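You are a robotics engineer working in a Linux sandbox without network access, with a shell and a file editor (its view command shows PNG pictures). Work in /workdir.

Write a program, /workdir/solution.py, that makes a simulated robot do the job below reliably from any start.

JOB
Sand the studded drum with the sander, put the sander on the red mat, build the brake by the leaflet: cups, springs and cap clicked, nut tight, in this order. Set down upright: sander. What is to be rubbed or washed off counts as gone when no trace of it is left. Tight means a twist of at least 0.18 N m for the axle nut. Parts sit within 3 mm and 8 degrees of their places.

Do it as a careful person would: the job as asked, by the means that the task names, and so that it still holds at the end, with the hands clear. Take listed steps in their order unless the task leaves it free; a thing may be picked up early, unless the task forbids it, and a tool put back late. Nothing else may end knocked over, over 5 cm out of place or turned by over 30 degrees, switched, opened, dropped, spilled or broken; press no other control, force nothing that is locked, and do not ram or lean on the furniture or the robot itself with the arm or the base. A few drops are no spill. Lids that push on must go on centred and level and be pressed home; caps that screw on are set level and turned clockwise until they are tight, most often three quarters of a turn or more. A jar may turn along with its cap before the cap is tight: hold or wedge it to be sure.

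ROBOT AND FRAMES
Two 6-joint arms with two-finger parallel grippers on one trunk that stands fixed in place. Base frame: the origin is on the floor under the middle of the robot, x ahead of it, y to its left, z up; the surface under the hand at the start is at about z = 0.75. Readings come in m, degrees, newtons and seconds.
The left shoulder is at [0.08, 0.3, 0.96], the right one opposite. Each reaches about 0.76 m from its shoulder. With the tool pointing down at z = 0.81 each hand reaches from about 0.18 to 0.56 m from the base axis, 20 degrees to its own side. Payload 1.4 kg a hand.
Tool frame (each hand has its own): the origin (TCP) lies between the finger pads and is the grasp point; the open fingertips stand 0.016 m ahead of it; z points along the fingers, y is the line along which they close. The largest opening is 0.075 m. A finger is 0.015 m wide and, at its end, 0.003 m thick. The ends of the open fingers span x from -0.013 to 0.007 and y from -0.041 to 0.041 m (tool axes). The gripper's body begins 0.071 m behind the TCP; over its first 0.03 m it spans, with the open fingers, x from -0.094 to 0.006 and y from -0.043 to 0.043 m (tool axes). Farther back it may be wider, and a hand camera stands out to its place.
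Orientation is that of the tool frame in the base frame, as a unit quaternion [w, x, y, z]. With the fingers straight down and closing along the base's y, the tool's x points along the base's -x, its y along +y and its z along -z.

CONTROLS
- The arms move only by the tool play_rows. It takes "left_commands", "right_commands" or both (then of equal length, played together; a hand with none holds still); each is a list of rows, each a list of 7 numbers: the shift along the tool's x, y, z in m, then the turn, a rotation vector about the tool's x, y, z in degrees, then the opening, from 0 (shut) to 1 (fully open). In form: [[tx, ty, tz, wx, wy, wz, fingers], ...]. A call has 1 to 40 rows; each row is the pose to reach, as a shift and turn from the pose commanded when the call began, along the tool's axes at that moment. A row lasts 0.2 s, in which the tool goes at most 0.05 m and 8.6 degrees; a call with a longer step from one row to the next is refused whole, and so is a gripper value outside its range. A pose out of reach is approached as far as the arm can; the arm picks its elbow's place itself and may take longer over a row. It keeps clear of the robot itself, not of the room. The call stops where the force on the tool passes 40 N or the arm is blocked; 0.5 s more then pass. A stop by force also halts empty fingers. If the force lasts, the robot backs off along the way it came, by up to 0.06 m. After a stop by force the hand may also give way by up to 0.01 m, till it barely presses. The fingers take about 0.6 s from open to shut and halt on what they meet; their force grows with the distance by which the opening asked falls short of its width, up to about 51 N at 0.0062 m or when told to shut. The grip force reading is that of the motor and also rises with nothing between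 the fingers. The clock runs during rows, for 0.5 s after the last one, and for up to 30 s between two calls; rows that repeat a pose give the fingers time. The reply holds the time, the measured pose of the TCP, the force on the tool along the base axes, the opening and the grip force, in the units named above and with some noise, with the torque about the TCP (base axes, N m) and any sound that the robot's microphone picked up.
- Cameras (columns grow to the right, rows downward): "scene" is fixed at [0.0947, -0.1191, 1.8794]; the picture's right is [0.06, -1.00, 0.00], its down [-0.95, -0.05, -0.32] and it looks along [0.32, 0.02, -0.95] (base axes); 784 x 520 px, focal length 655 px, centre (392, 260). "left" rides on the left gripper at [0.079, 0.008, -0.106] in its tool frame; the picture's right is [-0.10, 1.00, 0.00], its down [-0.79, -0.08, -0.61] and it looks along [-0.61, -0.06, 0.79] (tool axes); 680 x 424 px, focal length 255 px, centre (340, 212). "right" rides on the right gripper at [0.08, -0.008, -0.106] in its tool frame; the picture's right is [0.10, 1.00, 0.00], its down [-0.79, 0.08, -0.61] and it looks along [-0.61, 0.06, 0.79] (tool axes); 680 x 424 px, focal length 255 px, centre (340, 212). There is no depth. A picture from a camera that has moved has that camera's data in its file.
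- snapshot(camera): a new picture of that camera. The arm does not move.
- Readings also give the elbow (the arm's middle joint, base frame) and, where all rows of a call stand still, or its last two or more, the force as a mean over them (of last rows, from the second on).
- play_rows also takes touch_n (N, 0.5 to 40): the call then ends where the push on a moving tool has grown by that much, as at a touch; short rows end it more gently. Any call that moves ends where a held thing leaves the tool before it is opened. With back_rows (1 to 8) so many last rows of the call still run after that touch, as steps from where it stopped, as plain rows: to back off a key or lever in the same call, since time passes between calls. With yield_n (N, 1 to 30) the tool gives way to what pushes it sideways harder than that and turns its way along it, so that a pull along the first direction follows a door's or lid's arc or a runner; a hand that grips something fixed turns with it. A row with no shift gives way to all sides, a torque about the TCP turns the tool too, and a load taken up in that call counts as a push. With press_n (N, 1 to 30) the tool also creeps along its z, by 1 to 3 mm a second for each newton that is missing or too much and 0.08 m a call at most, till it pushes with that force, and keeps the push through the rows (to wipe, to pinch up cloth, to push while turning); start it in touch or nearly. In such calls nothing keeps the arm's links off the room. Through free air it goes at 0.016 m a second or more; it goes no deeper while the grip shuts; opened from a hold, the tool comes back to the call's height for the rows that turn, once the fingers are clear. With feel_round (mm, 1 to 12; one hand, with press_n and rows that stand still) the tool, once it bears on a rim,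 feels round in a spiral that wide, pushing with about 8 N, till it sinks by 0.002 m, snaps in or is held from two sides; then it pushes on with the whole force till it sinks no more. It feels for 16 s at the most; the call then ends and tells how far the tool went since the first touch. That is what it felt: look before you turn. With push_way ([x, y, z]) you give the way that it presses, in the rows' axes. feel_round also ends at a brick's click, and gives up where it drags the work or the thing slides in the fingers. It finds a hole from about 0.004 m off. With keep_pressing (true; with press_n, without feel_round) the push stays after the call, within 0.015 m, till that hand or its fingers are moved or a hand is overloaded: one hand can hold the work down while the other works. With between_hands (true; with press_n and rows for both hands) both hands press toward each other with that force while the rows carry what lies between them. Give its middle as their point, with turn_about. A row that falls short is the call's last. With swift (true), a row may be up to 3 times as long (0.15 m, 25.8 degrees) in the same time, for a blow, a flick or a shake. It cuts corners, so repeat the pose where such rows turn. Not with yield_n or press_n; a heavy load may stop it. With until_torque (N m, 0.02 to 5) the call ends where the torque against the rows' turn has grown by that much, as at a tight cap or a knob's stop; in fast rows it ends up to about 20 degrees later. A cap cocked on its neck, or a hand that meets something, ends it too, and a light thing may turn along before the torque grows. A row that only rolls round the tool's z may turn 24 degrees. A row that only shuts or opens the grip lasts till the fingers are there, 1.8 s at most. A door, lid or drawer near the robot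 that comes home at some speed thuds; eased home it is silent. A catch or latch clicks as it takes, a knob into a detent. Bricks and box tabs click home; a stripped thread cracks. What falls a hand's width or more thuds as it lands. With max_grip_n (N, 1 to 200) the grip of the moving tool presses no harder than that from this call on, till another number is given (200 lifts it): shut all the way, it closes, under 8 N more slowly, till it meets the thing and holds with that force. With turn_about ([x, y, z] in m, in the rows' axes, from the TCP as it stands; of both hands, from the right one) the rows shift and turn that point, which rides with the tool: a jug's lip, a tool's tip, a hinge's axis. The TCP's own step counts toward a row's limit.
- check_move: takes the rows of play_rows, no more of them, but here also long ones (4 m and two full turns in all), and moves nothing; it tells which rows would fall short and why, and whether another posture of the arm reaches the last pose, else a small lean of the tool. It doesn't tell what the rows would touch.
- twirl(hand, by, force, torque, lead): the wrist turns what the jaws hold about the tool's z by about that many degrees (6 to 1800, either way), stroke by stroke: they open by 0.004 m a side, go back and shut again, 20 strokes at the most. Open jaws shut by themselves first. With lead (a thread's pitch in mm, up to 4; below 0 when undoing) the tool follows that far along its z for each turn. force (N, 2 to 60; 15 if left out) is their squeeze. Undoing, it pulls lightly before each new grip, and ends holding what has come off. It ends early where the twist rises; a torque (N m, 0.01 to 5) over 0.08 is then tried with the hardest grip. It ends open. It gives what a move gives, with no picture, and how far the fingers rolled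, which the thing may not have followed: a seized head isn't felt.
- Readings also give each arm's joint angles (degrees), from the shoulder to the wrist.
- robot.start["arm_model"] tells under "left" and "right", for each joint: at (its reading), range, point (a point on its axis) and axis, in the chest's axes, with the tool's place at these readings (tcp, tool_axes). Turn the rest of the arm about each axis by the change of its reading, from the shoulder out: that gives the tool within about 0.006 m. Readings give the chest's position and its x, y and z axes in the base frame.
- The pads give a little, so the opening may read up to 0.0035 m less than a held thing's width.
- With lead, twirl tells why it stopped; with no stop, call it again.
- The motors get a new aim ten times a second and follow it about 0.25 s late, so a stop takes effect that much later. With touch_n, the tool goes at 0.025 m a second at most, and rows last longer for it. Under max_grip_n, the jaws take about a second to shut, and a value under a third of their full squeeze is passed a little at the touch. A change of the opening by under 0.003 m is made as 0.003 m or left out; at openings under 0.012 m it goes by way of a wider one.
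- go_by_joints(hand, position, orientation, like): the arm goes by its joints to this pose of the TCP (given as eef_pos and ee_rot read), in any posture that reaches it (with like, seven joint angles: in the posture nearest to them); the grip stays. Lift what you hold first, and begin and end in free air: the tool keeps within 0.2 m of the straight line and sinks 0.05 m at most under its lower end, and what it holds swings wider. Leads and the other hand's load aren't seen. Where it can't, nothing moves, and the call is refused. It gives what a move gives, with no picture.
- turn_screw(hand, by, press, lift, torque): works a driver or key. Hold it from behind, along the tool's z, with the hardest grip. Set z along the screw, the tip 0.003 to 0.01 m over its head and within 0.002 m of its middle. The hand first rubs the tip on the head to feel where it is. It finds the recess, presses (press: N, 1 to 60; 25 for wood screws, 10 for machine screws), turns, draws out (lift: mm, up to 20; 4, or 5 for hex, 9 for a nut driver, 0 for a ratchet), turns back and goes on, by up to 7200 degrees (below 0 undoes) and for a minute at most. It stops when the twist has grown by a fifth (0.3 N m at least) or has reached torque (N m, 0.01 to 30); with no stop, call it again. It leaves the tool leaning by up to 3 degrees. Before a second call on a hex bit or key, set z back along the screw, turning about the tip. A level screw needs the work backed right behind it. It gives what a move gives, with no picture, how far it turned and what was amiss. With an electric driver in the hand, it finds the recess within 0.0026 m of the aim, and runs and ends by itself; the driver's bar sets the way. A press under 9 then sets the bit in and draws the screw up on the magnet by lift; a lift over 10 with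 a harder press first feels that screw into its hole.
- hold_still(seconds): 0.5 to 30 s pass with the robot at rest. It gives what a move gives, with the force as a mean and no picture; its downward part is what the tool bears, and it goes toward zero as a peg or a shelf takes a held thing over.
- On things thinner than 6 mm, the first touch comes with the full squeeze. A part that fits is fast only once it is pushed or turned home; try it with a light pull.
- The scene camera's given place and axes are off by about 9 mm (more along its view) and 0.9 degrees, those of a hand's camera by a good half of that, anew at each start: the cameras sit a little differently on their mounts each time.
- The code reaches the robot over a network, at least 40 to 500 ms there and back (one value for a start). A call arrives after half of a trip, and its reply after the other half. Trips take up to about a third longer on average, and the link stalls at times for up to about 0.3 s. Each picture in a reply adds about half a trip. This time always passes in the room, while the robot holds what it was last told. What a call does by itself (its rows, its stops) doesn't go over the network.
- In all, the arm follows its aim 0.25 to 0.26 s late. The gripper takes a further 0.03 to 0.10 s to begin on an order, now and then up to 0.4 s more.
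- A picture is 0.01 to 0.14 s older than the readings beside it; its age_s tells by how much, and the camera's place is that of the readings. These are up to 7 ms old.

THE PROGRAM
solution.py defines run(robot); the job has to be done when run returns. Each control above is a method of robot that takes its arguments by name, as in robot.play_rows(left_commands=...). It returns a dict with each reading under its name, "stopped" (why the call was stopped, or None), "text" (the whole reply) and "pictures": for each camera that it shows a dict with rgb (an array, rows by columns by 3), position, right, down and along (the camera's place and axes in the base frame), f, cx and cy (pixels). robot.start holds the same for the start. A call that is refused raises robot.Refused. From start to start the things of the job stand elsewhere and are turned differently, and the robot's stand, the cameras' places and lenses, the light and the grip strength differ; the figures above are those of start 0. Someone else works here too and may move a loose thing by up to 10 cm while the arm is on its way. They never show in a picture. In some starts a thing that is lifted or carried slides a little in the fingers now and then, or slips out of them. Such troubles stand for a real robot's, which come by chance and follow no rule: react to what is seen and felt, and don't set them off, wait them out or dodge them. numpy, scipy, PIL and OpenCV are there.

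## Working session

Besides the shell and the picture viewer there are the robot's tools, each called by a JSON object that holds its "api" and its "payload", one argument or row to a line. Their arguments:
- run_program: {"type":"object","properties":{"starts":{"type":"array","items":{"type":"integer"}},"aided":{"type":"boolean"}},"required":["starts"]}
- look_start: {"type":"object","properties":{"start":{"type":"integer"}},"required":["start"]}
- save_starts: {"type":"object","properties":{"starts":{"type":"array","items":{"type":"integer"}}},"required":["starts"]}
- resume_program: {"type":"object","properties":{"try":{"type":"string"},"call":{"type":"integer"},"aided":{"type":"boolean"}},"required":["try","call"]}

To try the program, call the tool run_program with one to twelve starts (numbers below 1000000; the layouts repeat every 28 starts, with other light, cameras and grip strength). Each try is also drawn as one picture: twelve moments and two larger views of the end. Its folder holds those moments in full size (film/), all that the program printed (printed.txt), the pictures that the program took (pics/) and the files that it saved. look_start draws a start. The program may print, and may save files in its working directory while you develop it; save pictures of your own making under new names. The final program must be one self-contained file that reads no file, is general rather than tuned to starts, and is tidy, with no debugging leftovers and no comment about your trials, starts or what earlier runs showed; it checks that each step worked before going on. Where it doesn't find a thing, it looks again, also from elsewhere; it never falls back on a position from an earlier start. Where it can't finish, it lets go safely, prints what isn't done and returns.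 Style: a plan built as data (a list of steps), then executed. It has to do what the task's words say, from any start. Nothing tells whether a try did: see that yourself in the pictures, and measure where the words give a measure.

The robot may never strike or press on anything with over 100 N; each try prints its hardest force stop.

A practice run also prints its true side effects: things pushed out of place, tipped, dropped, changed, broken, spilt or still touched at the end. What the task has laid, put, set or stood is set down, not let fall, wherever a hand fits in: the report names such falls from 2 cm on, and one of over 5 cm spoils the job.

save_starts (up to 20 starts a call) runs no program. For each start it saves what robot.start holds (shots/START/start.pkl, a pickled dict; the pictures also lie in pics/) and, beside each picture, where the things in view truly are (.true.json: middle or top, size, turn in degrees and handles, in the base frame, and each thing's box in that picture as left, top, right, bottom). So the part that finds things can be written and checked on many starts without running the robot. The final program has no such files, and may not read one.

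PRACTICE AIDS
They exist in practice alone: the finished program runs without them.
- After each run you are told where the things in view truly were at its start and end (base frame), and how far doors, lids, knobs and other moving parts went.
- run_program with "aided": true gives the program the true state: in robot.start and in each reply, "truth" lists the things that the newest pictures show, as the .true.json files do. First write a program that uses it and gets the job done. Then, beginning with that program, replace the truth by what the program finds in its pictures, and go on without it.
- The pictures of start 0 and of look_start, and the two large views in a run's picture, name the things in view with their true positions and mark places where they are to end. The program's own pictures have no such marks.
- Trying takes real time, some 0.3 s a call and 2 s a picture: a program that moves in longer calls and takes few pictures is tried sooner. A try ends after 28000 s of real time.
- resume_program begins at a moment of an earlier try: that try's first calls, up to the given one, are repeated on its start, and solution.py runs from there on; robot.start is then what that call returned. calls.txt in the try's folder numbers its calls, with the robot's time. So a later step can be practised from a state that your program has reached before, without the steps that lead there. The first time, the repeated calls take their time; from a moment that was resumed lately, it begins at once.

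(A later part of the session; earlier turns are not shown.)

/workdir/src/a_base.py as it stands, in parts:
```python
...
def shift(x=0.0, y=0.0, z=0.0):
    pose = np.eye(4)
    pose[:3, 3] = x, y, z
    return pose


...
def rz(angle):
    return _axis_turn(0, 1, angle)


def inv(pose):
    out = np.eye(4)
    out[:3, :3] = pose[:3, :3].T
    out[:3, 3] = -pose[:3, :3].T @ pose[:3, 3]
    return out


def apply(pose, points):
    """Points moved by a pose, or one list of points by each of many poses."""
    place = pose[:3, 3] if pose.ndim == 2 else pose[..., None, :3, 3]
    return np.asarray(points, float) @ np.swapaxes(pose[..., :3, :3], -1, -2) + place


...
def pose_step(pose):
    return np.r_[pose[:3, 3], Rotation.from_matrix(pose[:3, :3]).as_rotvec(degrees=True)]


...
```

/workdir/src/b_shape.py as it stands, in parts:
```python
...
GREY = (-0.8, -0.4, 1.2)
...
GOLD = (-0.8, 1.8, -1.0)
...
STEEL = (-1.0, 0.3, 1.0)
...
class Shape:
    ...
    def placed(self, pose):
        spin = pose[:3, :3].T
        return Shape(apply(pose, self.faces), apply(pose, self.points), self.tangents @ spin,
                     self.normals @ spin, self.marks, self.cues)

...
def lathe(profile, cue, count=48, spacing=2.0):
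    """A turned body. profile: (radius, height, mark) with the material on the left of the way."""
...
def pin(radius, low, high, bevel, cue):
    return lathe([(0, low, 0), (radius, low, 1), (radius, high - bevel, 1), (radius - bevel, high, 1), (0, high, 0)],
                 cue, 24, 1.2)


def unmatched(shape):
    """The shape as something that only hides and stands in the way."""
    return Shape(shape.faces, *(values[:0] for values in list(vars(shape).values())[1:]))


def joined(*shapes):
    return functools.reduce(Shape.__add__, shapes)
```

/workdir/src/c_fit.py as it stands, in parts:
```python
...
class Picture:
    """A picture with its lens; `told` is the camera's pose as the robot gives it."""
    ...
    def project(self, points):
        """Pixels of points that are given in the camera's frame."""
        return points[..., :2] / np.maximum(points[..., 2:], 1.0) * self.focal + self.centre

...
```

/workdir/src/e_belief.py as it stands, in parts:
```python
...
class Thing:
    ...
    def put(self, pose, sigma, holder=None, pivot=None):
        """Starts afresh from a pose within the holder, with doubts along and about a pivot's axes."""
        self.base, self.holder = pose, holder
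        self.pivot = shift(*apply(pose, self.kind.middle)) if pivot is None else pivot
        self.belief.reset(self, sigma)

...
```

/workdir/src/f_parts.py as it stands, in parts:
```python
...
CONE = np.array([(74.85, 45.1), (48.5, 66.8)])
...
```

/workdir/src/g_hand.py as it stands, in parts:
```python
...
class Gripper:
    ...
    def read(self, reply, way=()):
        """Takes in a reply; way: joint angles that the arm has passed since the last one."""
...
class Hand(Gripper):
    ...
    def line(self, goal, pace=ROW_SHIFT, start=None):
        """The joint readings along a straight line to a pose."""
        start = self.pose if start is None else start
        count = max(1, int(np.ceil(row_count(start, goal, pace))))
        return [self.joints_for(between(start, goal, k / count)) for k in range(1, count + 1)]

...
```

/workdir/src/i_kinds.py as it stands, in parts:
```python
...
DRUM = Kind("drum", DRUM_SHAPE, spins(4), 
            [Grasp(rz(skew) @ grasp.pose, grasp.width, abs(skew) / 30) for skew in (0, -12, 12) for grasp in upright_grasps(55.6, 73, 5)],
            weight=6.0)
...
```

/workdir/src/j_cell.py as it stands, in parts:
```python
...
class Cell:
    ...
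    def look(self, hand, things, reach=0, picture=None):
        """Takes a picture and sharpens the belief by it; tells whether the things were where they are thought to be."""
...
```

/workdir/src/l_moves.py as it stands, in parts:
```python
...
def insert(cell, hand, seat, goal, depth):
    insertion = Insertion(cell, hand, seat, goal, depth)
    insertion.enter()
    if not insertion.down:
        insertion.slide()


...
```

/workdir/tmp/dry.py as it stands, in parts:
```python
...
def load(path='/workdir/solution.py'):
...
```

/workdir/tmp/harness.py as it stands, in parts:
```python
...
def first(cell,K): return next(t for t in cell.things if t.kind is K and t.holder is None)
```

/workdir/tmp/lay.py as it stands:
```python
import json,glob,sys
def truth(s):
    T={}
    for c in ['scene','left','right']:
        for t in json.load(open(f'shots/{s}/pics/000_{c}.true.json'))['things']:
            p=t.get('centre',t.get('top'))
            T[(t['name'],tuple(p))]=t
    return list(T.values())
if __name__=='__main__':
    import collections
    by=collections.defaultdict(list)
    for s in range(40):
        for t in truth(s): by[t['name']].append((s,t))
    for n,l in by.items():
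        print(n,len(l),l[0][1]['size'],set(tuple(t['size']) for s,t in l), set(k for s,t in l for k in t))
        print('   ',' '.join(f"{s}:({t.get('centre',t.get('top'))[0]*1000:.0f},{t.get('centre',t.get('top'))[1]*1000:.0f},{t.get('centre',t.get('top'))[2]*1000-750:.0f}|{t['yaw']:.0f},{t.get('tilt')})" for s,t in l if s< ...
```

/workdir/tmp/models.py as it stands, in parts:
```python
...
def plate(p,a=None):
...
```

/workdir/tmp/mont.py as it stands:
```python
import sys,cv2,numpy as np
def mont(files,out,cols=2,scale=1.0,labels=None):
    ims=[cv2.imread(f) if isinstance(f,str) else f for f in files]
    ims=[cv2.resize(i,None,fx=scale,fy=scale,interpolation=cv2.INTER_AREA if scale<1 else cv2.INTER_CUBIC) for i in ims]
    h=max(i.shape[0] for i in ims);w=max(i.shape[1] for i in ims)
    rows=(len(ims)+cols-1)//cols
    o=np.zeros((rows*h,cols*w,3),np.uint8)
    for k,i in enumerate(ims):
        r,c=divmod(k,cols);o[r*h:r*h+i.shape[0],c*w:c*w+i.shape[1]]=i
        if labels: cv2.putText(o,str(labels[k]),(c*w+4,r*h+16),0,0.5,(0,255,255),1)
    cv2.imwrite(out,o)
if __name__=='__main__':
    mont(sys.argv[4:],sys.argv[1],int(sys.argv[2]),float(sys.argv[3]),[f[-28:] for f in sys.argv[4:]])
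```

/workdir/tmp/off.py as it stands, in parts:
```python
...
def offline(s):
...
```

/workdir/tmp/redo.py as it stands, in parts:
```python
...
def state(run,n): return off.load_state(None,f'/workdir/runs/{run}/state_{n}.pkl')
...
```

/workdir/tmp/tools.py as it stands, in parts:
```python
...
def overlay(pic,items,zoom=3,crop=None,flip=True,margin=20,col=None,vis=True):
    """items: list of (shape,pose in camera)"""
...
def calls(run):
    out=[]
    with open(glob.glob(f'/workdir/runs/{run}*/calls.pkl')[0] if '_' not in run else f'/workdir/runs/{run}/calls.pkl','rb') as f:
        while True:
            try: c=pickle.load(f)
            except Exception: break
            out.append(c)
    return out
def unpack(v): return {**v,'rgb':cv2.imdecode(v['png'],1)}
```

```bash
cd /workdir && cat src/m_sand.py tmp/harness.py tmp/fitp.py tmp/run11.py; cat tmp/lg.sh; cat runs/042_start24/printed.txt | cut -c1-200 | tail -80
```

```text
# ---------------------------------------------------------------------------------------------
# Sanding: the drum's cone is rubbed eighth by eighth, with the pad as flat as the arm allows.
# ---------------------------------------------------------------------------------------------

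CONE_MIDDLE = np.insert(CONE.mean(0), 1, 0)
CONE_DOWN = unit(np.insert(CONE[0] - CONE[1], 1, 0))
CONE_NORMAL = np.cross(CONE_DOWN, [0, 1, 0])
EIGHTHS = 22.5 + 45 * np.arange(8)
PAD = np.c_[box(-30, 30, -16, 16), np.zeros(4)]
RUB_FORCE, RUB_DRAG, STROKES = 7.0, 0.25, 18


def rubbing(drum, attitudes, angle, lift=0.0):
    """Poses of the sander, in some attitudes, whose pad touches the middle of the cone at an angle."""
    place = drum.pose @ rz(angle)
    normal, corners = place[:3, :3] @ CONE_NORMAL, apply(attitudes, PAD)
    heights = corners @ normal
    heights -= heights.min(-1, keepdims=True)
    weights = np.exp(-heights / 2)
    weights /= weights.sum(-1, keepdims=True)
    contact = (weights[..., None] * (corners - heights[..., None] * normal)).sum(-2)
    poses = attitudes.copy()
    poses[..., :3, 3] = apply(place, CONE_MIDDLE) + lift * normal - contact
    return poses


def rubbing_attitude(cell, hand, drum, angle):
    """The attitude of the held sander in which its pad lies flattest on the cone at an angle."""
    room, grasp = cell.room(hand), inv(hand.held.pose) @ hand.pose
    pitch, swing, roll = np.mgrid[0:66:6, -40:41:10, -90:91:15].reshape(3, -1)
    attitudes = rz(heading(drum.pose[:3, 3] - shoulder(hand.side))) @ ry(180 - pitch) @ rx(swing) @ rz(roll) @ inv(grasp)
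    attitudes[:, :3, 3] = 0
    tools = np.stack([rubbing(drum, attitudes, angle + aside, lift) @ grasp for aside, lift in ((-16, 7), (16, 7), (0, 25))], 1)
    slants = np.degrees(np.arccos(attitudes[:, :3, 2] @ (drum.pose @ rz(angle))[:3, :3] @ CONE_NORMAL))
    costs = strain(room.joints(tools)).max(1) + slants / 25
    for k in np.argsort(costs)[:400]:
        if costs[k] < np.inf and room.free(tools[k], hand.opening).min() > 2.5:
            LOG("rub", angle, slants[k], pitch[k], swing[k], roll[k])
            return attitudes[k]
    raise Failed("a part of the drum is out of the sander's reach")


def rub(cell, hand, drum, angle):
    sander, attitude = hand.held, rubbing_attitude(cell, hand, drum, angle)

    def at(aside, lift=0.0):
        return tool_for(hand, rubbing(drum, attitude, angle + aside, lift))

    cell.travel(hand, at(0, 25))
    cell.look(hand, [sander, drum])
    place, aims = (drum.pose @ rz(angle))[:3, :3], hand.lead(hand.line(at(0, 2), 8))
    hand.bears = apply(inv(hand.pose) @ sander.pose, [0, 0, 0])
    for stroke, aside in itertools.product(range(STROKES), (-5, 4, 13, 14)):
        way = (-1) ** stroke
        hand.push = RUB_FORCE * place @ (np.array([0, way * RUB_DRAG, 0]) - CONE_NORMAL)
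        aims += hand.lead([hand.joints_for(at(way * aside))])
    hand.push = np.zeros(3)
    trouble = hand.play(aims + hand.lead([hand.joints_for(at(0, lift)) for lift in (0, 10, 25)]))
    LOG("rubbed", trouble, TT(drum))
    hand.sync()


def rustiness(cell, drum):
    """For each eighth of the cone, how much more orange it is than the drum's bare top."""
    for hand in cell.hands:
        cell.park(hand)
    picture = cell.watcher.snapshot()
    cell.look(cell.watcher, [drum], 16, picture)
    pose = inv(cell.watcher.eye) @ drum.pose

    def orange(points):
        red, _, blue = np.moveaxis(picture.sample(picture.project(apply(pose, points))), -1, 0)
        return np.median(np.log((red + 5) / (blue + 5)), axis=-1)

    slant = CONE_MIDDLE + np.outer([-7, -3, 1, 5], CONE_DOWN)
    patches = apply(rz(np.add.outer(EIGHTHS, np.linspace(-15, 15, 9))), slant).reshape(8, -1, 3)
    return orange(patches) - orange(np.c_[ring(41, 40), np.full(40, 66)][None])
from types import SimpleNamespace as NS
import pickle as _pk, time as _time, traceback as _tb
np.set_printoptions(precision=2,suppress=True,linewidth=200)
class Rec:
    """logs all calls"""
    def __init__(s,robot):
        s._r=robot; s.start=robot.start; s.Refused=robot.Refused; s.f=open('calls.pkl','wb'); s.n=0; s.truth=robot.start.get('truth'); s.note('start',{},robot.start)
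    def note(s,name,kw,r=None):
        if isinstance(r,dict) and r.get('pictures'):
            r=dict(r); r['pictures']={k:{**{a:b for a,b in v.items() if a!='rgb'},'png':cv2.imencode('.png',v['rgb'])[1]} for k,v in r['pictures'].items()}
        _pk.dump((name,kw,r),s.f); s.f.flush()
    def __getattr__(s,name):
        fn=getattr(s._r,name)
        def call(**kw):
            s.n+=1
            try: r=fn(**kw)
            except s.Refused as e: s.note(name,kw,str(e)); raise
            s.note(name,kw,r)
            if r.get('truth'): s.truth=r['truth']
            if r.get('heard'): LOG('HEARD',r['heard'])
            return r
        return call
TRUTH=True
_DBG=dict(n=0,robot=None,pics=True)
def LOG(*a):
    print(f"[{_DBG['robot'].n}]",*[f'{x:.1f}' if isinstance(x,float) else x.round(1) if isinstance(x,np.ndarray) else x for x in a],file=_DBG['log'],flush=True)
def DEBUG(cell,hand,pic,things,fit,good):
    n=_DBG['robot'].n
    LOG('look',hand.side[0],*[f'{t.kind.name}:{s:.2f}/{c}' for t,s,c in zip(things,fit.scores,fit.counts)],f'f{min(fit.scores[-2:]):.2f} s{fit.surprise:.1f}','' if good else 'BAD')
    eye=inv(hand.camera(fit.mean)[0]); items=[(s.shape,eye@s.frame(fit.mean)[0]) for s in [t.sight for t in things]+hand.sights]
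    faces=np.concatenate([apply(p,s.faces) for s,p in items]); px=[]
    for s,p in items[:len(things)]:
        P=apply(p,s.points[s.edges(inv(p)[:3,3])]); P=P[P[:,2]>10]; px.append(pic.project(P[~hidden(P,faces,2.5)]))
    if TRUTH: LOG('   T',*[(t['name'][:6],(np.array(t['centre'])*1000-BENCH).astype(int).tolist(),t['yaw'],t['tilt']) for t in _DBG['robot'].truth or [] if 'centre' in t and any(th.kind.name.split()[-1] in t['name'] and np.linalg.norm(np.array(t['centre'])*1000-BENCH-apply(th.pose,th.kind.middle))<30 for th in things if th.kind is not PLATE)])
    _DBG['robot'].note('overlay',dict(n=n,px=px,good=good,side=hand.side,names=[t.kind.name for t in things]))
def TT(th):
    if not TRUTH: return ''
    c=apply(th.pose,th.kind.middle); L=[(np.linalg.norm(np.array(t['centre'])*1000-BENCH-c),t) for t in _DBG['robot'].truth or [] if 'centre' in t and th.kind.name.split()[-1] in t['name']]
    if not L: return ''
    t=min(L,key=lambda a:a[0])[1]; return f"T{(np.array(t['centre'])*1000-BENCH).round().astype(int).tolist()}/{t['yaw']:.0f}/{t['tilt']}"
def start_dev(robot):
    robot=Rec(robot); _DBG['robot']=robot; _DBG['log']=open('log.txt','w'); return robot
def truth_pose(t):
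    key='centre' if 'centre' in t else 'top'; p=np.array(t[key])*1000-BENCH; n=t['name']; T=shift(p[0],p[1],0)@rz(t['yaw'])
    if n=='relined shoe':
        T=shift(z=14)@T@rx(t['tilt'])@rz(90)@shift(.8,39,0)
        return (LEFT_SHOE,T@rx(180)) if t['tilt']>90 else (RIGHT_SHOE,T)
    if n=='return spring': return SPRING,(shift(z=16.2)@T if t['tilt']<30 else shift(z=5.3)@T@shift(y=-3.8)@rx(72))
    K={'hold-down cup':CUP,'wheel bearing':BEARING,'spacer tube':SPACER,'axle washer':WASHER,'axle nut':NUT,'dust cap':CAP,'sander':SANDER,'studded drum':DRUM,'wheel cylinder':CYLINDER,'red mat':MAT}.get(n)
    return K,(shift(z=12)@T if K is WASHER else T)
def save_state(cell,name):
    r=cell.robot
    for h in cell.hands+[cell.watcher]: h.robot=None
    cell.robot=None
    class P(_pk.Pickler):
        def persistent_id(s,o):
            if isinstance(o,Kind): return ('K',next(k for k,v in globals().items() if v is o and k.isupper()))
            if isinstance(o,type) and o.__name__ in globals() and globals()[o.__name__] is o and o.__module__==Kind.__module__: return ('K',o.__name__)
    with open(f'state_{r.n+_DBG["n"]}.pkl','wb') as f: P(f).dump(cell)
    cell.robot=r
    for h in cell.hands+[cell.watcher]: h.robot=r
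    LOG('saved',name,r.n+_DBG['n'])
def load_state(robot,path):
    class U(_pk.Unpickler):
        def persistent_load(s,p): return globals()[p[1]]
    cell=U(open(path,'rb')).load(); cell.robot=robot
    if not hasattr(cell,'watcher'): cell.watcher=Watcher(NS(start=_pk.load(open('/workdir/shots/'+path.split('_start')[1].split('/')[0]+'/start.pkl','rb'))),cell.belief)
    for h in cell.hands+[cell.watcher]: h.robot=robot
    return cell
def aided_cell(robot):
    cell=Cell(robot); T={}
    def upd():
        for t in robot.truth: T.setdefault((t['name'],tuple(t.get('centre',t.get('top')))),t)
    upd()
    for h in cell.hands: h.go(shift(z=50)@h.pose@ry(-15)); h.sync(); cell.park(h)
    robot.snapshot(camera='scene'); upd()
    for t in T.values():
        K,P=truth_pose(t)
        if K: cell.add(K,P,[6,6,.3,.01,.01,2] if K is not SPRING else [6,6,.4,3,3,2])
    W=next(t for t in cell.things if t.kind is WASHER).pose@rz(90); W[2,3]=0
    cell.add(STAND,W,[3,3,.1,.01,.01,1]); cell.add(RACK,W@shift(250,235),[4,4,.2,.01,.01,1])
    cell.washer=first(cell,WASHER); cell.plate=P=cell.add(PLATE,W@shift(180,35),[3,3,.7,.01,.01,.3])
    for h in cell.hands:
        az=heading(P.pose[:3,3]-shoulder(h.side)); n=0
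        for yaw,pitch,side,dist in [(0,15,0,150),(30,25,20,130),(-30,25,-20,130),(0,35,0,110),(0,0,0,130)]:
            g=tool_pose([0,0,0],az+yaw,pitch)@rx(side); g[:3,3]=P.pose[:3,3]+[0,0,70]-g[:3,:3]@[25,0,dist]
            if cell.room(h).free(g[None],75)[0]<18: continue
            cell.travel(h,g); p=h.snapshot()
            if not n: cell.belief.accept(cell.belief.fit(p,h.camera,h.sights,apply(h.pose,PALM),(8,5,3,2,1.3,.9,.7)))
            n+=cell.look(h,[P],50 if n<3 else 0,p)
        cell.park(h)
    return cell
def first(cell,K): return next(t for t in cell.things if t.kind is K and t.holder is None)
Z=SHOE_WEB; R24=spins(24)
SEATS=dict(cyl=Seat(CYLINDER,shift(POCKET,0,DECK)@rz([90,-90]),4.2),rshoe=Seat(RIGHT_SHOE,shift(z=Z)[None],11,point=(0,-56.4,0)),lshoe=Seat(LEFT_SHOE,shift(z=Z)[None],11,point=(0,56.4,0)),
 rcup=Seat(CUP,shift(HOLD_DOWN[0],-HOLD_DOWN[1],Z+2.1)@R24,8.3,slack=4),lcup=Seat(CUP,shift(*HOLD_DOWN,Z+2.1)@R24,8.3,slack=4),
 fspring=Seat(SPRING,shift(37,0,Z+7.3)@rz([90,-90]),7.5,point=(0,0,-13),slack=4),nspring=Seat(SPRING,shift(-37,0,Z+7.3)@rz([90,-90]),7.5,point=(0,0,-13),slack=4),
 bear1=Seat(BEARING,shift(z=COLLAR_TOP)@R24,SHOULDER_TOP-COLLAR_TOP,32),spacer=Seat(SPACER,shift(z=COLLAR_TOP+12)@R24,SHOULDER_TOP-COLLAR_TOP-12,32),
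 drum=Seat(DRUM,shift(z=DRUM_FOOT)@R24,44,85,(0,0,40)),bear2=Seat(BEARING,shift(z=126.6)@R24,11.3,32),washer=Seat(WASHER,shift(z=138.6)@R24,17.8,15))
def fit_part(cell,name,stop=False):
    seat=SEATS[name]; K=seat.kind; P=cell.plate; th=min((t for t in cell.things if t.kind is K and t.holder is not P),key=lambda t:(t.holder is None,t.pose[0,3]))
    leg=fetch(cell,th,P.pose@seat.poses); h=leg.hand; goal=inv(P.pose)@leg.target; above=leg.grasp.above
    LOG('grasp',pose_step(leg.grasp.pose),lean(h.pose),h.force); save_state(cell,K.name+' held')
    if stop: return th,h,goal
    insert(cell,h,seat,goal,above); done=not K.touches
    if not done and not above and np.hypot(*apply(leg.grasp.pose,GRIP_POINT)[:2])<9: done=bear_down(h,(14,20,25))
    let_go(h,5); th.put(goal,[1,1,1,1,1,1] if K is not SPRING else [1.5,2,.7,6,1,2],P)
    h.go(cell.room(h).clear_of(h.pose,40),12); h.sync(); cell.look(h,[P,th]); LOG('end',pose_step(inv(P.pose@goal)@th.pose))
    if not done: press(cell,th)
    save_state(cell,K.name); return th
def resume(robot,run,n):
    robot=start_dev(robot); _DBG['n']=n; return load_state(robot,glob.glob(f'/workdir/runs/{run}*/state_{n}.pkl')[0])
import glob
def gbj(h,aim):
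    h.aim=aim; h.synced=False; pose=forward(h.side,aim); qq=np.roll(Rotation.from_matrix(pose[:3,:3]).as_quat(),1)
    r=h.robot.go_by_joints(hand=h.side,position=((pose[:3,3]+BENCH)/1000).tolist(),orientation=qq.tolist(),like=np.insert(aim,2,0).tolist()); h.read(r); h.reply=r; return r['stopped']
def run(robot):
    cell=resume(robot,'024',21); real=cell.robot.__class__.__name__=='Rec'
    try:
        S=first(cell,SANDER); D=first(cell,DRUM); M=first(cell,MAT); h=cell.hands[1]; az=heading(D.pose[:3,3]-shoulder('right'))
        def views():
            for dy,pi,di in ((0,5,190),(35,25,170),(-35,25,170),(0,40,150)):
                g=tool_pose([0,0,0],az+dy,pi); g[:3,3]=D.pose[:3,3]+[0,0,55]-g[:3,:3]@[-10,0,di]; g=cell.room(h).raised(g,0); cell.travel(h,g); cell.look(h,[D],30)
        views()
        if real: LOG(rustiness(cell,D).round(2).tolist())
        leg=fetch(cell,S,D.pose@shift(0,0,100)@rz(az+np.array([0,90,180,270])-heading(D.pose[:3,0]))); h=leg.hand
        for k,a in enumerate(EIGHTHS):
            rub(cell,h,D,a)
            if real and k in (3,7): LOG(rustiness(cell,D).round(2).tolist())
        leg=fetch(cell,S,M.pose@shift(z=5)@spins(24)); set_down(cell,h,leg.target); save_state(cell,'sanded'); views()
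        gr=DRUM.grasps[3]; src=min(D.pose@DRUM.turns,key=lambda p:cell.room(h).bounds((p@gr.pose)[None],70)[0])
        hand=h; D.base=D.base@inv(D.pose)@src; cell.travel(h,backed(D.pose@gr.pose,50),70); cell.look(h,[D],20); h.go(D.pose@gr.pose,8); h.settle(D.pose@gr.pose,GRIP_POINT); h.play([h.aim],0); LOG(h.opening)
        q=h.joints.copy(); p0=h.pose[:3,3].copy(); t=np.cross(UP,unit((p0-shoulder('right'))*[1,1,0])); h.bears=GRIP_POINT
        for f in range(0,16,2) if real else []:
            h.push=-f*t; tr=gbj(h,q-h.burden(q)/STIFFNESS); LOG(f,(tr or '')[:30],h.force,h.aim-h.joints,(h.pose[:3,3]-p0)@t,TT(D))
            if abs(h.joints[0]-q[0])>.8 or tr: break
    except Exception: LOG(_tb.format_exc()[-700:])
#!/bin/bash
# lg.sh [run] [n lines]: log without looks
cd /workdir; R=${1:--}; [ "$R" = "-" ] && R=$(ls runs | tail -1); grep -v -E '   T |\] look .* $' runs/$R*/log.txt | cut -c1-${3:-170} | tail -${2:-60}
```

View /workdir/runs/042_start24/film.png

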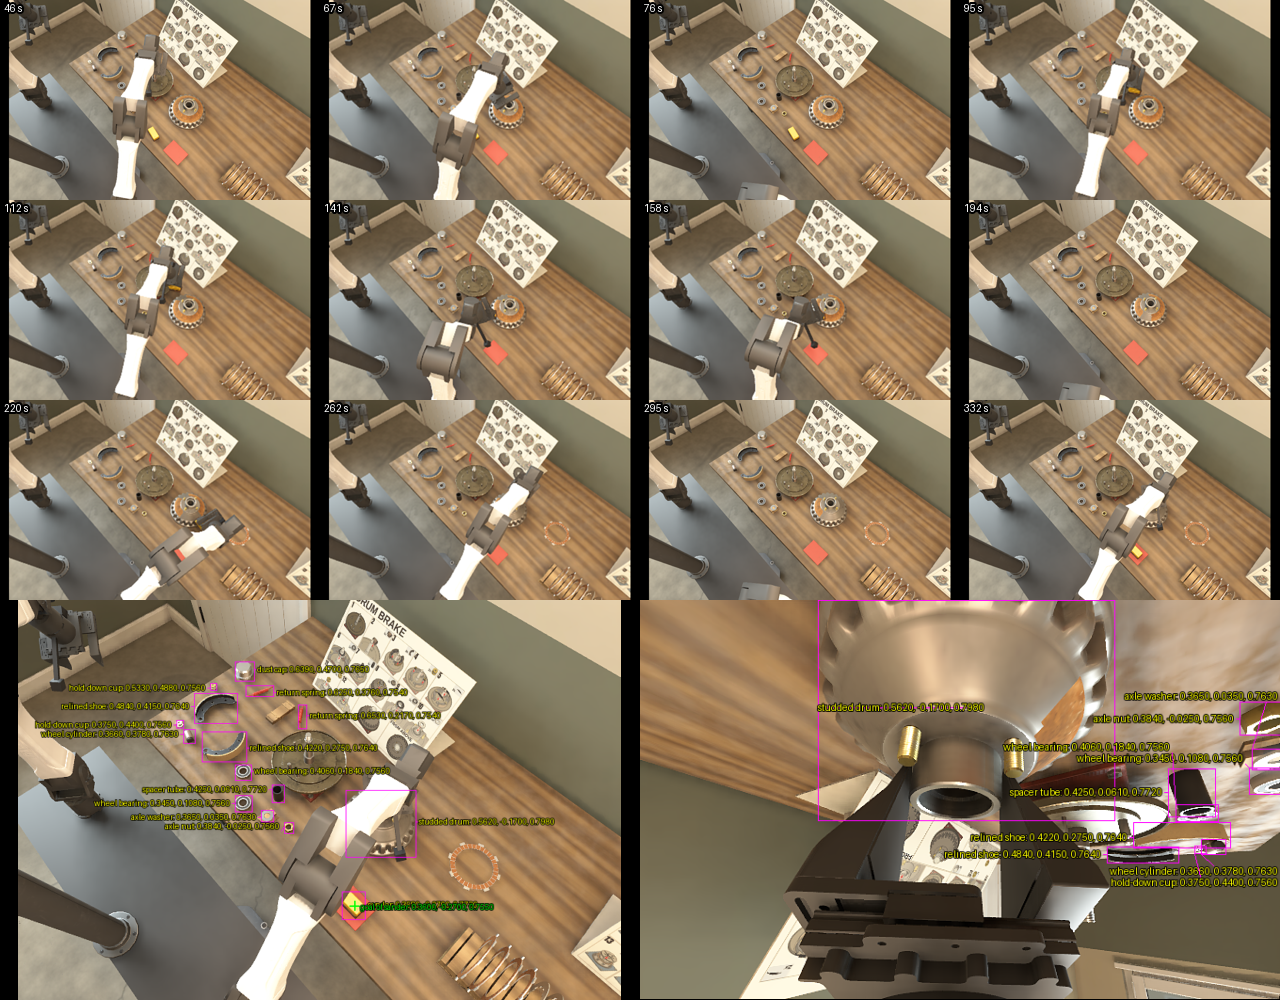

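```bash
cd /workdir && cut -c1-200 runs/042_start24/log.txt | grep -v '   T ' | head -90; cat runs/042_start24/calls.txt | sed -n 40,70p | cut -c1-160
```

```text
[2] look r drum:0.71/681 f0.81 s1.5 
[4] look r drum:0.69/645 f0.79 s1.9 
[6] look r drum:0.70/656 f0.82 s1.3 
[8] look r drum:0.64/596 f0.81 s1.1 
[11] look s drum:0.75/769 f0.75 s1.6 
[11] [0.5099999904632568, 0.4399999976158142, 0.5299999713897705, 0.6800000071525574, 0.7400000095367432, 0.7900000214576721, 0.6700000166893005, 0.550000011920929]
[11] route sander 0.4 1 r3@[ 343 -138    0]:0.4 r3@[ 548 -166  100]:-0.0
[13] look r sander:0.72/158 f0.76 s1.8 
[15] look r sander:0.70/158 f0.82 s2.0 
[19] took sander right off [ 1.1 -0.8 -1.6  0.1  0.1 -0.1] opening 57.0 [ 0.3 -0.3  0.5]
[21] look r sander:0.74/157 f0.81 s1.6 
[21] route sander -0.0 1 r0@[ 345 -136   35]:0.0 r0@[ 548 -166  100]:-0.0
[21] rub 22.5 28.6 30 10 -15
[23] look r sander:0.68/157 drum:0.62/276 f0.78 s3.8 
[25] rubbed None T[550, -166, 48]/51/0
[25] rub 67.5 0.5 36 20 -45
[27] look r sander:0.72/157 drum:0.62/359 f0.54 s1.5 
[30] rubbed None T[553, -169, 48]/50/0
[30] rub 112.5 1.9 54 0 -45
[32] look r sander:0.72/156 drum:0.51/411 f0.64 s5.1 
[35] rubbed None T[559, -167, 48]/48/0
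[35] rub 157.5 2.3 60 0 15
[37] look r sander:0.73/157 drum:0.53/166 f0.82 s5.4 
[40] rubbed None T[562, -167, 48]/48/0
[43] look s drum:0.31/767 f0.31 s3.9 BAD
[43] [-0.10000000149011612, 0.38999998569488525, 0.46000000834465027, -0.019999999552965164, 0.6899999976158142, 0.7300000190734863, 0.0, -0.07000000029802322]
[43] rub 202.5 3.3 42 -20 30
[45] look r sander:0.70/157 drum:0.36/395 f0.83 s6.5 BAD
[48] rubbed None T[563, -165, 48]/48/0
[48] rub 247.5 18.1 30 -20 30
[50] look r sander:0.69/157 drum:0.34/354 f0.83 s8.1 BAD
[53] rubbed None T[563, -165, 48]/48/0
[53] rub 292.5 47.4 36 -10 15
[55] look r sander:0.74/157 drum:0.13/279 f0.83 s3.5 BAD
[58] rubbed None T[562, -165, 48]/48/0
[58] rub 337.5 53.9 36 0 0
[60] look r sander:0.72/157 drum:0.18/266 f0.83 s4.9 BAD
[63] rubbed None T[562, -165, 48]/48/0
[66] look s drum:0.29/767 f0.29 s2.3 BAD
[66] [-0.03999999910593033, 0.41999998688697815, 0.4699999988079071, -0.009999999776482582, 0.05000000074505806, 0.09000000357627869, -0.009999999776482582, -0.09000000357627869]
[66] route sander 0.1 1 r0@[ 263 -581  184]:0.0 r0@[ 360 -270    5]:0.1
[68] look r sander:0.72/157 f0.80 s2.4 
[70] down [-2.9 -0.1 -0.6] [-1.5  1.2  5.2]
[74] look r sander:0.77/156 f0.82 s2.1 
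[74] saved sanded 95
[76] look r drum:0.54/714 f0.82 s9.2 BAD
[78] look r drum:0.47/640 f0.77 s9.9 BAD
[80] look r drum:0.47/654 f0.82 s10.6 BAD
[82] look r drum:0.38/597 f0.79 s6.6 BAD
[84] look r drum:0.36/563 f0.79 s12.2 BAD
[86] 54.1
[87] 0  [-0.6  1.  -0.2] [ 0.   0.1 -0.1  0.1 -0.1 -0.1] -0.7 T[562, -165, 48]/48/0
[88] 2  [-4.1  1.3 -2.2] [-0.6  0.1 -0.1 -0.1  1.6 -0.4] -2.0 T[562, -165, 48]/48/0
[89] 4  [ 2.6  3.7 -1.3] [-1.3  0.   0.  -0.5  3.5 -0.8] -2.0 T[562, -165, 48]/48/0
[90] 6  [-0.7  5.2 -0.2] [-1.9  0.  -0.1 -0.5  5.5 -1.1] -2.3 T[562, -165, 48]/48/0
[91] 8  [-3.3  7.1 -0.6] [-2.5 -0.1  0.1 -0.8  7.5 -1.5] -2.6 T[562, -165, 48]/48/0
[92] 10  [-3.   7.8 -0.2] [-3.1 -0.  -0.  -1.   9.5 -1.8] -3.0 T[562, -165, 48]/48/0
[93] 12  [ 1.2  8.5 -0.2] [-3.3  0.  -0.2 -1.2 11.4 -2.7] -7.1 T[562, -170, 48]/47/0
40 88.4 s play_rows
41 89.6 s play_rows
42 89.6 s snapshot
43 95.0 s play_rows
44 95.0 s snapshot
45 104.0 s play_rows
46 112.3 s play_rows
47 115.7 s play_rows
48 115.8 s snapshot
49 124.6 s play_rows
50 133.2 s play_rows
51 136.9 s play_rows
52 140.9 s play_rows
53 141.0 s snapshot
54 149.9 s play_rows
55 158.4 s play_rows
56 162.2 s play_rows
57 166.2 s play_rows
58 166.3 s snapshot
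59 175.1 s play_rows
60 183.7 s play_rows
61 187.4 s play_rows
62 188.4 s play_rows
63 193.7 s play_rows
64 193.7 s snapshot
65 199.0 s play_rows
66 199.0 s snapshot
67 207.9 s play_rows
68 216.4 s play_rows
69 220.2 s play_rows
70 223.1 s play_rows
```

```bash
cd /workdir && cat tmp/tools.py tmp/ov.py tmp/off.py tmp/dry.py | cut -c1-260; ls runs/042_start24/film | head -20
```

```text
import sys,json,glob,pickle,os,time
import numpy as np,cv2
sys.path.insert(0,'/workdir/tmp')
from mont import mont
np.set_printoptions(precision=2,suppress=True,linewidth=200)
G={}
for f in sorted(glob.glob('/workdir/src/[a-z]_*.py')): exec(compile(open(f).read(),f,'exec'),globals())
def load(f):
    c=json.load(open(f.replace('.png','.json'))); c['rgb']=cv2.imread(f)[...,::-1]; p=Picture(c); p.file=f; return p
def overlay(pic,items,zoom=3,crop=None,flip=True,margin=20,col=None,vis=True):
    """items: list of (shape,pose in camera)"""
    faces=[apply(p,s.faces) for s,p in items]
    px=[]
    for k,(s,p) in enumerate(items):
        i=s.edges(inv(p)[:3,3]); P=apply(p,s.points[i]); P=P[P[:,2]>10]
        if vis: P=P[~hidden(P,np.concatenate(faces),2.5)]
        px.append(pic.project(P))
    if crop is None:
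        a=px[0] if len(px[0]) else np.array([[340,212.]]); crop=[*(np.maximum(a.min(0)-margin,0)).astype(int),*np.minimum(a.max(0)+margin,pic.size).astype(int)]
    x0,y0,x1,y1=crop
    if x1<=x0+2 or y1<=y0+2: x0,y0,x1,y1=0,0,*pic.size
    im=cv2.resize(pic.rgb[y0:y1,x0:x1,::-1],None,fx=zoom,fy=zoom,interpolation=cv2.INTER_CUBIC)
    cols=[(0,255,0),(255,0,255),(255,255,0),(0,200,255),(255,100,0)]
    for k,a in enumerate(px):
        for q in a: cv2.circle(im,tuple((((q-[x0,y0]+0.5)*zoom-0.5)*16).round().astype(int).tolist()),10 if zoom<5 else 16,cols[k%5],-1,cv2.LINE_AA,4)
    return np.ascontiguousarray(im[::-1,::-1]) if flip else im
def finger_blind(pic,side):
    g=cv2.GaussianBlur(pic.rgb,(0,0),1).astype(int)
    m=np.zeros(g.shape[:2],np.uint8)
    for poly in ([[270,175],[282,200],[280,424],[100,424],[110,310]],[[412,165],[398,190],[400,424],[580,424],[580,300]]):
        poly=np.array(poly)
        if side=='right': poly[:,0]=679-poly[:,0]
        cv2.fillPoly(m,[poly],1)
    m[310:]=1
    pic.blind=m
def read_pose(r,side):
    q=r[side+'_ee_rot']; T=np.eye(4); T[:3,:3]=Rotation.from_quat([*q[1:],q[0]]).as_matrix(); T[:3,3]=np.array(r[side+'_eef_pos'])*1000-BENCH; return T
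def snaps(run,tag=None):
    L=pickle.load(open(f'runs/{run}/log.pkl','rb')); out=[]; last=L[0]['r']
    for l in L:
        if l['kind']=='snap':
            p=Picture(l['pic']); p.side=l['side']; p.tag=l['tag']; p.r=last; p.l=l
            if tag is None or l['tag']==tag: out.append(p)
        else: last=l['r']
    return out
def show(p,crop=None,zoom=1,flip=True,gamma=1):
    im=p.rgb[...,::-1]
    if crop is not None: im=im[crop[1]:crop[3],crop[0]:crop[2]]
    if gamma!=1: im=(255*(im/255.)**gamma).astype(np.uint8)
    if flip: im=im[::-1,::-1]
    return cv2.resize(im,None,fx=zoom,fy=zoom,interpolation=cv2.INTER_CUBIC)
def calls(run):
    out=[]
    with open(glob.glob(f'/workdir/runs/{run}*/calls.pkl')[0] if '_' not in run else f'/workdir/runs/{run}/calls.pkl','rb') as f:
        while True:
            try: c=pickle.load(f)
            except Exception: break
            out.append(c)
    return out
def unpack(v): return {**v,'rgb':cv2.imdecode(v['png'],1)}
import sys
from tools import *
def ov(run,ns=None,cols=4,size=300,which=-1,margin=25,out='tmp/m1.png',dots=True):
    C=calls(run); ims=[]; last=None
    for name,kw,r in C:
        if name=='snapshot': last=r
        if name=='overlay' and (ns is None or kw['n'] in ns):
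            im=unpack(last['pictures'][kw['side']])['rgb'][...,::-1]; px=kw['px']
            k=[i for i,n in enumerate(kw['names']) if n!='plate' and len(px[i])] or [0]
            a=px[k[0]] if len(px[k[0]]) else np.array([[340,212.]]); a=a.clip(0,[680,424]); c=(a.min(0)+a.max(0))/2; r=np.ptp(a,axis=0).max()/2+margin; z=size/(2*r)
            M=np.array([[-1/z,0,c[0]+r],[0,-1/z,c[1]+r]]); o=cv2.warpAffine(im.copy(),M,(size,size),flags=cv2.INTER_CUBIC|cv2.WARP_INVERSE_MAP)
            o=(255*(o/255.)**.8).astype(np.uint8)
            for i,p in enumerate(px if dots else []):
                for q in p: cv2.circle(o,tuple(((c+r-q)*z*16).round().astype(int).tolist()),9,[(0,255,0),(255,0,255),(255,255,0),(0,200,255)][i%4],-1,cv2.LINE_AA,4)
            cv2.putText(o,str(kw['n'])+('' if kw['good'] else ' BAD'),(3,14),0,.5,(0,255,255),1); ims.append(o)
    mont(ims,out,min(cols,len(ims)))
if __name__=='__main__':
    run=sys.argv[1] if sys.argv[1]!='-' else sorted(os.listdir('runs'))[-1]
    ov(run,[int(x) for x in sys.argv[2].split(',')] if len(sys.argv)>2 else None,**eval('dict('+(sys.argv[3] if len(sys.argv)>3 else '')+')'))
from tools import *
import tools
exec(open('tmp/harness.py').read(),globals())
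from types import SimpleNamespace as NS
from lay import truth
import re
def offline(s):
    d=pickle.load(open(f'shots/{s}/start.pkl','rb')); cell=Cell(NS(start=d))
    for t in truth(s):
        K,P=truth_pose(t)
        if K: cell.add(K,P,[6,6,.3,.01,.01,2])
    W=next(t for t in cell.things if t.kind is WASHER).pose@rz(90); W[2,3]=0
    cell.add(STAND,W,[3]*6); cell.add(RACK,W@shift(250,235),[4]*6); cell.plate=cell.add(PLATE,W@shift(180,35),[1]*6)
    cell.washer=next(t for t in cell.things if t.kind is WASHER)
    return cell
LOG=lambda *a: print(*[f'{x:.1f}' if isinstance(x,float) else x for x in a],flush=True)

tools.LOG=LOG
"""dry run: python tmp/dry.py [start]  (runs solution.py with ideal arms, no pictures)"""
import sys,os,pickle,numpy as np,time
from types import SimpleNamespace as NS
sys.path.insert(0,'/workdir/tmp')
def load(path='/workdir/solution.py'):
    import types; M=types.ModuleType('sol'); sys.modules['sol']=M; G=M.__dict__; exec(compile(open(path).read(),path,'exec'),G)
    n=G['_DBG']; G['TRUTH']=False; n['count']=0
    G['LOG']=lambda *a: print(f"[{n['count']}]",*[f'{x:.1f}' if isinstance(x,float) else x.round(1) if isinstance(x,np.ndarray) else x for x in a],flush=True)
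    G['save_state']=lambda *a: None
    def rest(h,aim):
        q=aim-h.ahead-h.bias; q0=getattr(h,'_q',None); q=h.joints.copy() if q0 is None else q0
        for _ in range(30): q=aim-h.ahead-h.bias+h.burden(q)/G['STIFFNESS']
        h.joints=q; h.terms=h.error_terms(q,h.slack); h.aim=aim; h.reply={'heard':'snap','clock':0,'stopped':None}
    def play(h,aims,jaws=None,**o):
        n['count']+=1
        if jaws is not None:
            h.jaws=float(np.clip(jaws,0,75)); fr=sys._getframe(1).f_locals
            h.opening=fr['grasp'].width-1 if jaws==0 and 'grasp' in fr else h.jaws
        rest(h,aims[-1])
    def jump(h,aim): n['count']+=1; rest(h,aim)
    G['Hand'].play=play; G['Hand'].sync=lambda h: None; G['Hand'].jump=jump; G['Hand'].snapshot=lambda h: None
    def look(cell,*a,**k): n['count']+=1; return True
    G['Cell'].look=look
    G['start_dev']=lambda r: r
    return G
if __name__=='__main__':
    G=load(); s=int(sys.argv[1]) if len(sys.argv)>1 else 24
    G['run'](NS(start=pickle.load(open(f'/workdir/shots/{s}/start.pkl','rb'))))
00_46s.png
01_67s.png
02_76s.png
03_95s.png
04_112s.png
05_141s.png
06_158s.png
07_194s.png
08_220s.png
09_262s.png
10_295s.png
11_332s.png
```

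```bash
cd /workdir && cat > tmp/v1.py <<'E'
from tools import *
C=calls('042'); ims=[]; n=0
for name,kw,r in C:
    if name in('start','overlay'): continue
    n+=1
    if name=='snapshot' and n in (27,32,37,78,82):
        im=unpack(r['pictures'][kw['camera']])['rgb'][::-1,::-1,::-1]; ims.append(cv2.resize(im[100:424,100:580],None,fx=.85,fy=.85))
    if name=='snapshot' and n==66:
        im=unpack(r['pictures'][kw['camera']])['rgb'][...,::-1]; sc=im
ims.append(cv2.resize(sc[130:400,380:780],(408,275)))
mont(ims,'tmp/m1.png',3)
E
cd tmp && sed -i 's#^from tools#import sys; sys.path.insert(0,"/workdir/tmp")\nfrom tools#' v1.py && cd .. && python tmp/v1.py
```

```text
(no output)
```

View /workdir/tmp/m1.png

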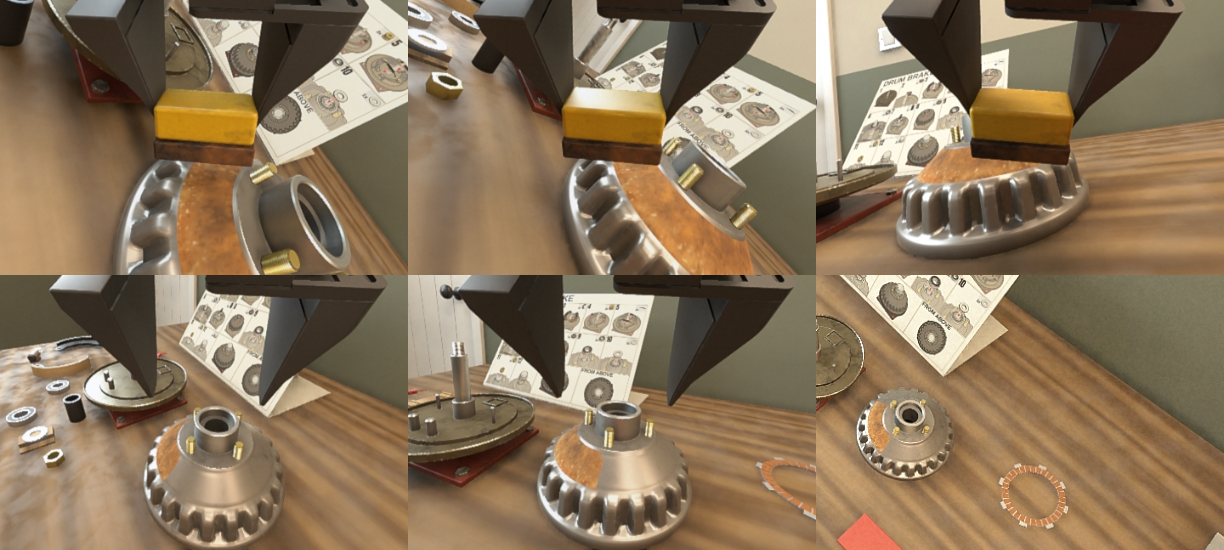

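```bash
cd /workdir && cat tmp/redo.py tmp/lay.py tmp/feas.py tmp/e | cut -c1-240
```

```text
from off import *
import tools
def pic_at(run,n):
    k=0
    for name,kw,r in calls(run):
        if name not in('overlay','start'): k+=1
        if k==n and name=='snapshot': return Picture(unpack(next(iter(r['pictures'].values()))))
import off
def state(run,n): return off.load_state(None,f'/workdir/runs/{run}/state_{n}.pkl')
def view(cell,h,pic,things,zoom=6,margin=15):
    eye=inv(h.eye); return overlay(pic,[(t.kind.shape,eye@t.pose) for t in things]+[(s.shape,eye@s.frame(cell.belief.mean)[0]) for s in h.sights],zoom,margin=margin)
def dbg(cell,hand,pic,things,fit,good): print('look',*[f'{t.kind.name}:{s:.2f}/{c}' for t,s,c in zip(things,fit.scores,fit.counts)],f's{fit.surprise:.1f}',good)
tools.DEBUG=dbg
import json,glob,sys
def truth(s):
    T={}
    for c in ['scene','left','right']:
        for t in json.load(open(f'shots/{s}/pics/000_{c}.true.json'))['things']:
            p=t.get('centre',t.get('top'))
            T[(t['name'],tuple(p))]=t
    return list(T.values())
if __name__=='__main__':
    import collections
    by=collections.defaultdict(list)
    for s in range(40):
        for t in truth(s): by[t['name']].append((s,t))
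    for n,l in by.items():
        print(n,len(l),l[0][1]['size'],set(tuple(t['size']) for s,t in l), set(k for s,t in l for k in t))
        print('   ',' '.join(f"{s}:({t.get('centre',t.get('top'))[0]*1000:.0f},{t.get('centre',t.get('top'))[1]*1000:.0f},{t.get('centre',t.get('top'))[2]*1000-750:.0f}|{t['yaw']:.0f},{t.get('tilt')})" for s,t in l if s<28))
from off import *
Z=SHOE_WEB
R24=spins(24)
SEQ=[(CYLINDER,[shift(POCKET,0,DECK)@rz(a) for a in (90,-90)]),(RIGHT_SHOE,[shift(z=Z)]),(LEFT_SHOE,[shift(z=Z)]),
 *[(CUP,shift(HOLD_DOWN[0],s*HOLD_DOWN[1],Z+1.8)@R24) for s in (-1,1)],
 *[(SPRING,[shift(s*37,0,Z+7.8)@rz(a) for a in (90,-90)]) for s in (1,-1)],
]
quiet=len(sys.argv)>2
for s in eval(sys.argv[1]):
    cell=offline(s); P=cell.plate; o=[]; t0=time.time()
    for K,goals in SEQ:
        th=next((t for t in cell.things if t.kind is K and t.holder is None),None)
        if th is None: continue
        msg=[]
        if quiet: tools.LOG=lambda *a: msg.extend(a)
        t=time.time()
        try: leg=route(cell,th,P.pose@np.array(goals)); r=f'{msg[2]:.0f}'+"'"*((len(msg)-6)//2) if quiet else ''
        except Failed as e: r='FAIL'
        if not quiet: print('    ',r,round(time.time()-t,1))
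        o.append(K.name[:3]+':'+r); th.put(goals[0],[1]*6,P)
    print(s,*o,round(time.time()-t0),flush=True)
#!/bin/bash
cd /workdir; export OMP_NUM_THREADS=1; (echo "import sys; sys.path.insert(0,'/workdir/tmp')"; echo "from ed import *"; cat) | python -
```

```bash
cd /workdir && cat > tmp/v2.py <<'E'
from redo import *
def snap(run,n):
    k=0; last={}
    for name,kw,r in calls(run):
        if name not in('overlay','start'): k+=1
        if name in('play_rows','go_by_joints','start'): last=r
        if k==n and name=='snapshot': return Picture(unpack(next(iter(r['pictures'].values())))),last
if __name__=='__main__':
  cell=state('042_start24',95); D=first(cell,DRUM); h=cell.hands[1]
  top=joined(lathe([(*CONE[1], 0), (47.5, 66, 0), (27.8, 66, 0), (27.8, 95, 1), (26.8, 96, 2), (21.15, 96, 2), (21.15, 85.1, 0),(14.7, 85.1, 2), (14.7, 40, 0), (0, 40, 0)], STEEL),*(pin(4.6, 66, 87.4, 0.3, GOLD).placed(rz(angle) @ shift(38.05)) for angle in (45, 135, 225, 315)))
  D.kind.shape=top+unmatched(lathe([(0, 0, 0), (94, 0, 0), (94, 14, 0), (89, 36, 0), (*CONE[0], 0), (*CONE[1],0),(0, CONE[1, 1]-30, 0)], STEEL))
  D.put(shift(562,-165)@rz(48),[3,3,.3,.01,.01,2]); ims=[]
  for n in (76,78,80,82,84):
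    p,r=snap('042',n); h.read(r); cell.look(h,[D],0,p)
    if n in(78,82):
        rings=[lathe([(r-.1,z,0),(r,z,2),(r-.1,z+.1,0)],GREY,96,6) for r,z in ((94,0),(94,10),(88,42),(74.85,45.1))]
        for s in rings: s.normals[:]=[[0,0,1],[0,0,1]]
        T=inv(h.eye)@D.pose
        ims.append(overlay(p,[(rings[0]+rings[1],T),(rings[2],T),(rings[3],T),(top,T)],3.6,vis=False,margin=22))
  print(pose_step(D.pose)); mont(ims,'tmp/m1.png',2)
E
cd tmp; sed -i '1i import sys; sys.path.insert(0,"/workdir/tmp")' v2.py; cd ..; python tmp/v2.py
```

```text
look drum:0.64/451 s0.9 True
look drum:0.64/403 s1.2 True
look drum:0.66/424 s1.2 True
look drum:0.60/383 s1.1 True
look drum:0.62/386 s2.7 True
[ 560.71 -164.39   -0.18    0.     -0.     48.34]
```

View /workdir/tmp/m1.png

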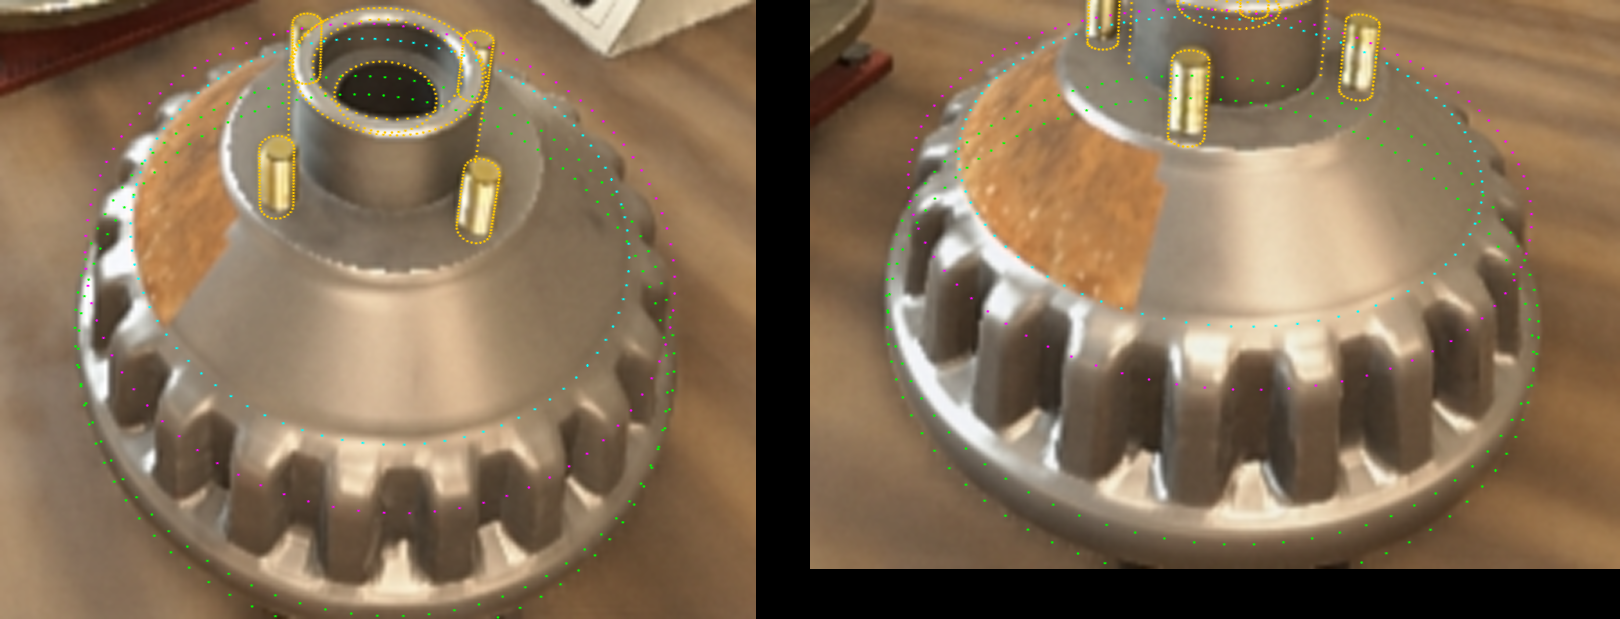

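```bash
cd /workdir && cat > tmp/v3.py <<'E'
import sys; sys.path.insert(0,"/workdir/tmp")
from off import *
ims=[]
for s in (24,3,14,22,9,17):
    d=pickle.load(open(f'shots/{s}/start.pkl','rb')); cell=offline(s); p=Picture(d['pictures']['scene']); P=cell.plate.pose
    # rectified top view in plate frame at z=0
    xs=np.arange(420,-330,-2.5); ys=np.arange(560,-900,-2.5); X,Y=np.meshgrid(xs,ys,indexing='ij'); pts=np.stack([X,Y,0*X],-1)
    px=p.project(apply(inv(p.told)@P,pts.reshape(-1,3))).reshape(*X.shape,2).astype(np.float32)
    im=cv2.remap(p.rgb[...,::-1],px[...,0],px[...,1],cv2.INTER_LINEAR).copy()
    for y in range(-800,501,100): cv2.putText(im,str(y//100),(int((560-y)/2.5)-4,298),0,.35,(0,255,255),1); cv2.line(im,(int((560-y)/2.5),0),(int((560-y)/2.5),6),(0,255,255))
    for x in range(-300,401,100): cv2.putText(im,str(x//100),(0,int((420-x)/2.5)+3),0,.35,(0,255,255),1)
    cv2.rectangle(im,(int((560+530)/2.5),int((420-260)/2.5)),(590,int((420+260)/2.5)),(0,255,0))
    cv2.putText(im,str(s),(20,20),0,.6,(0,255,0),2); ims.append(im)
mont(ims,'tmp/m1.png',2)
E
python tmp/v3.py
```

```text
(no output)
```

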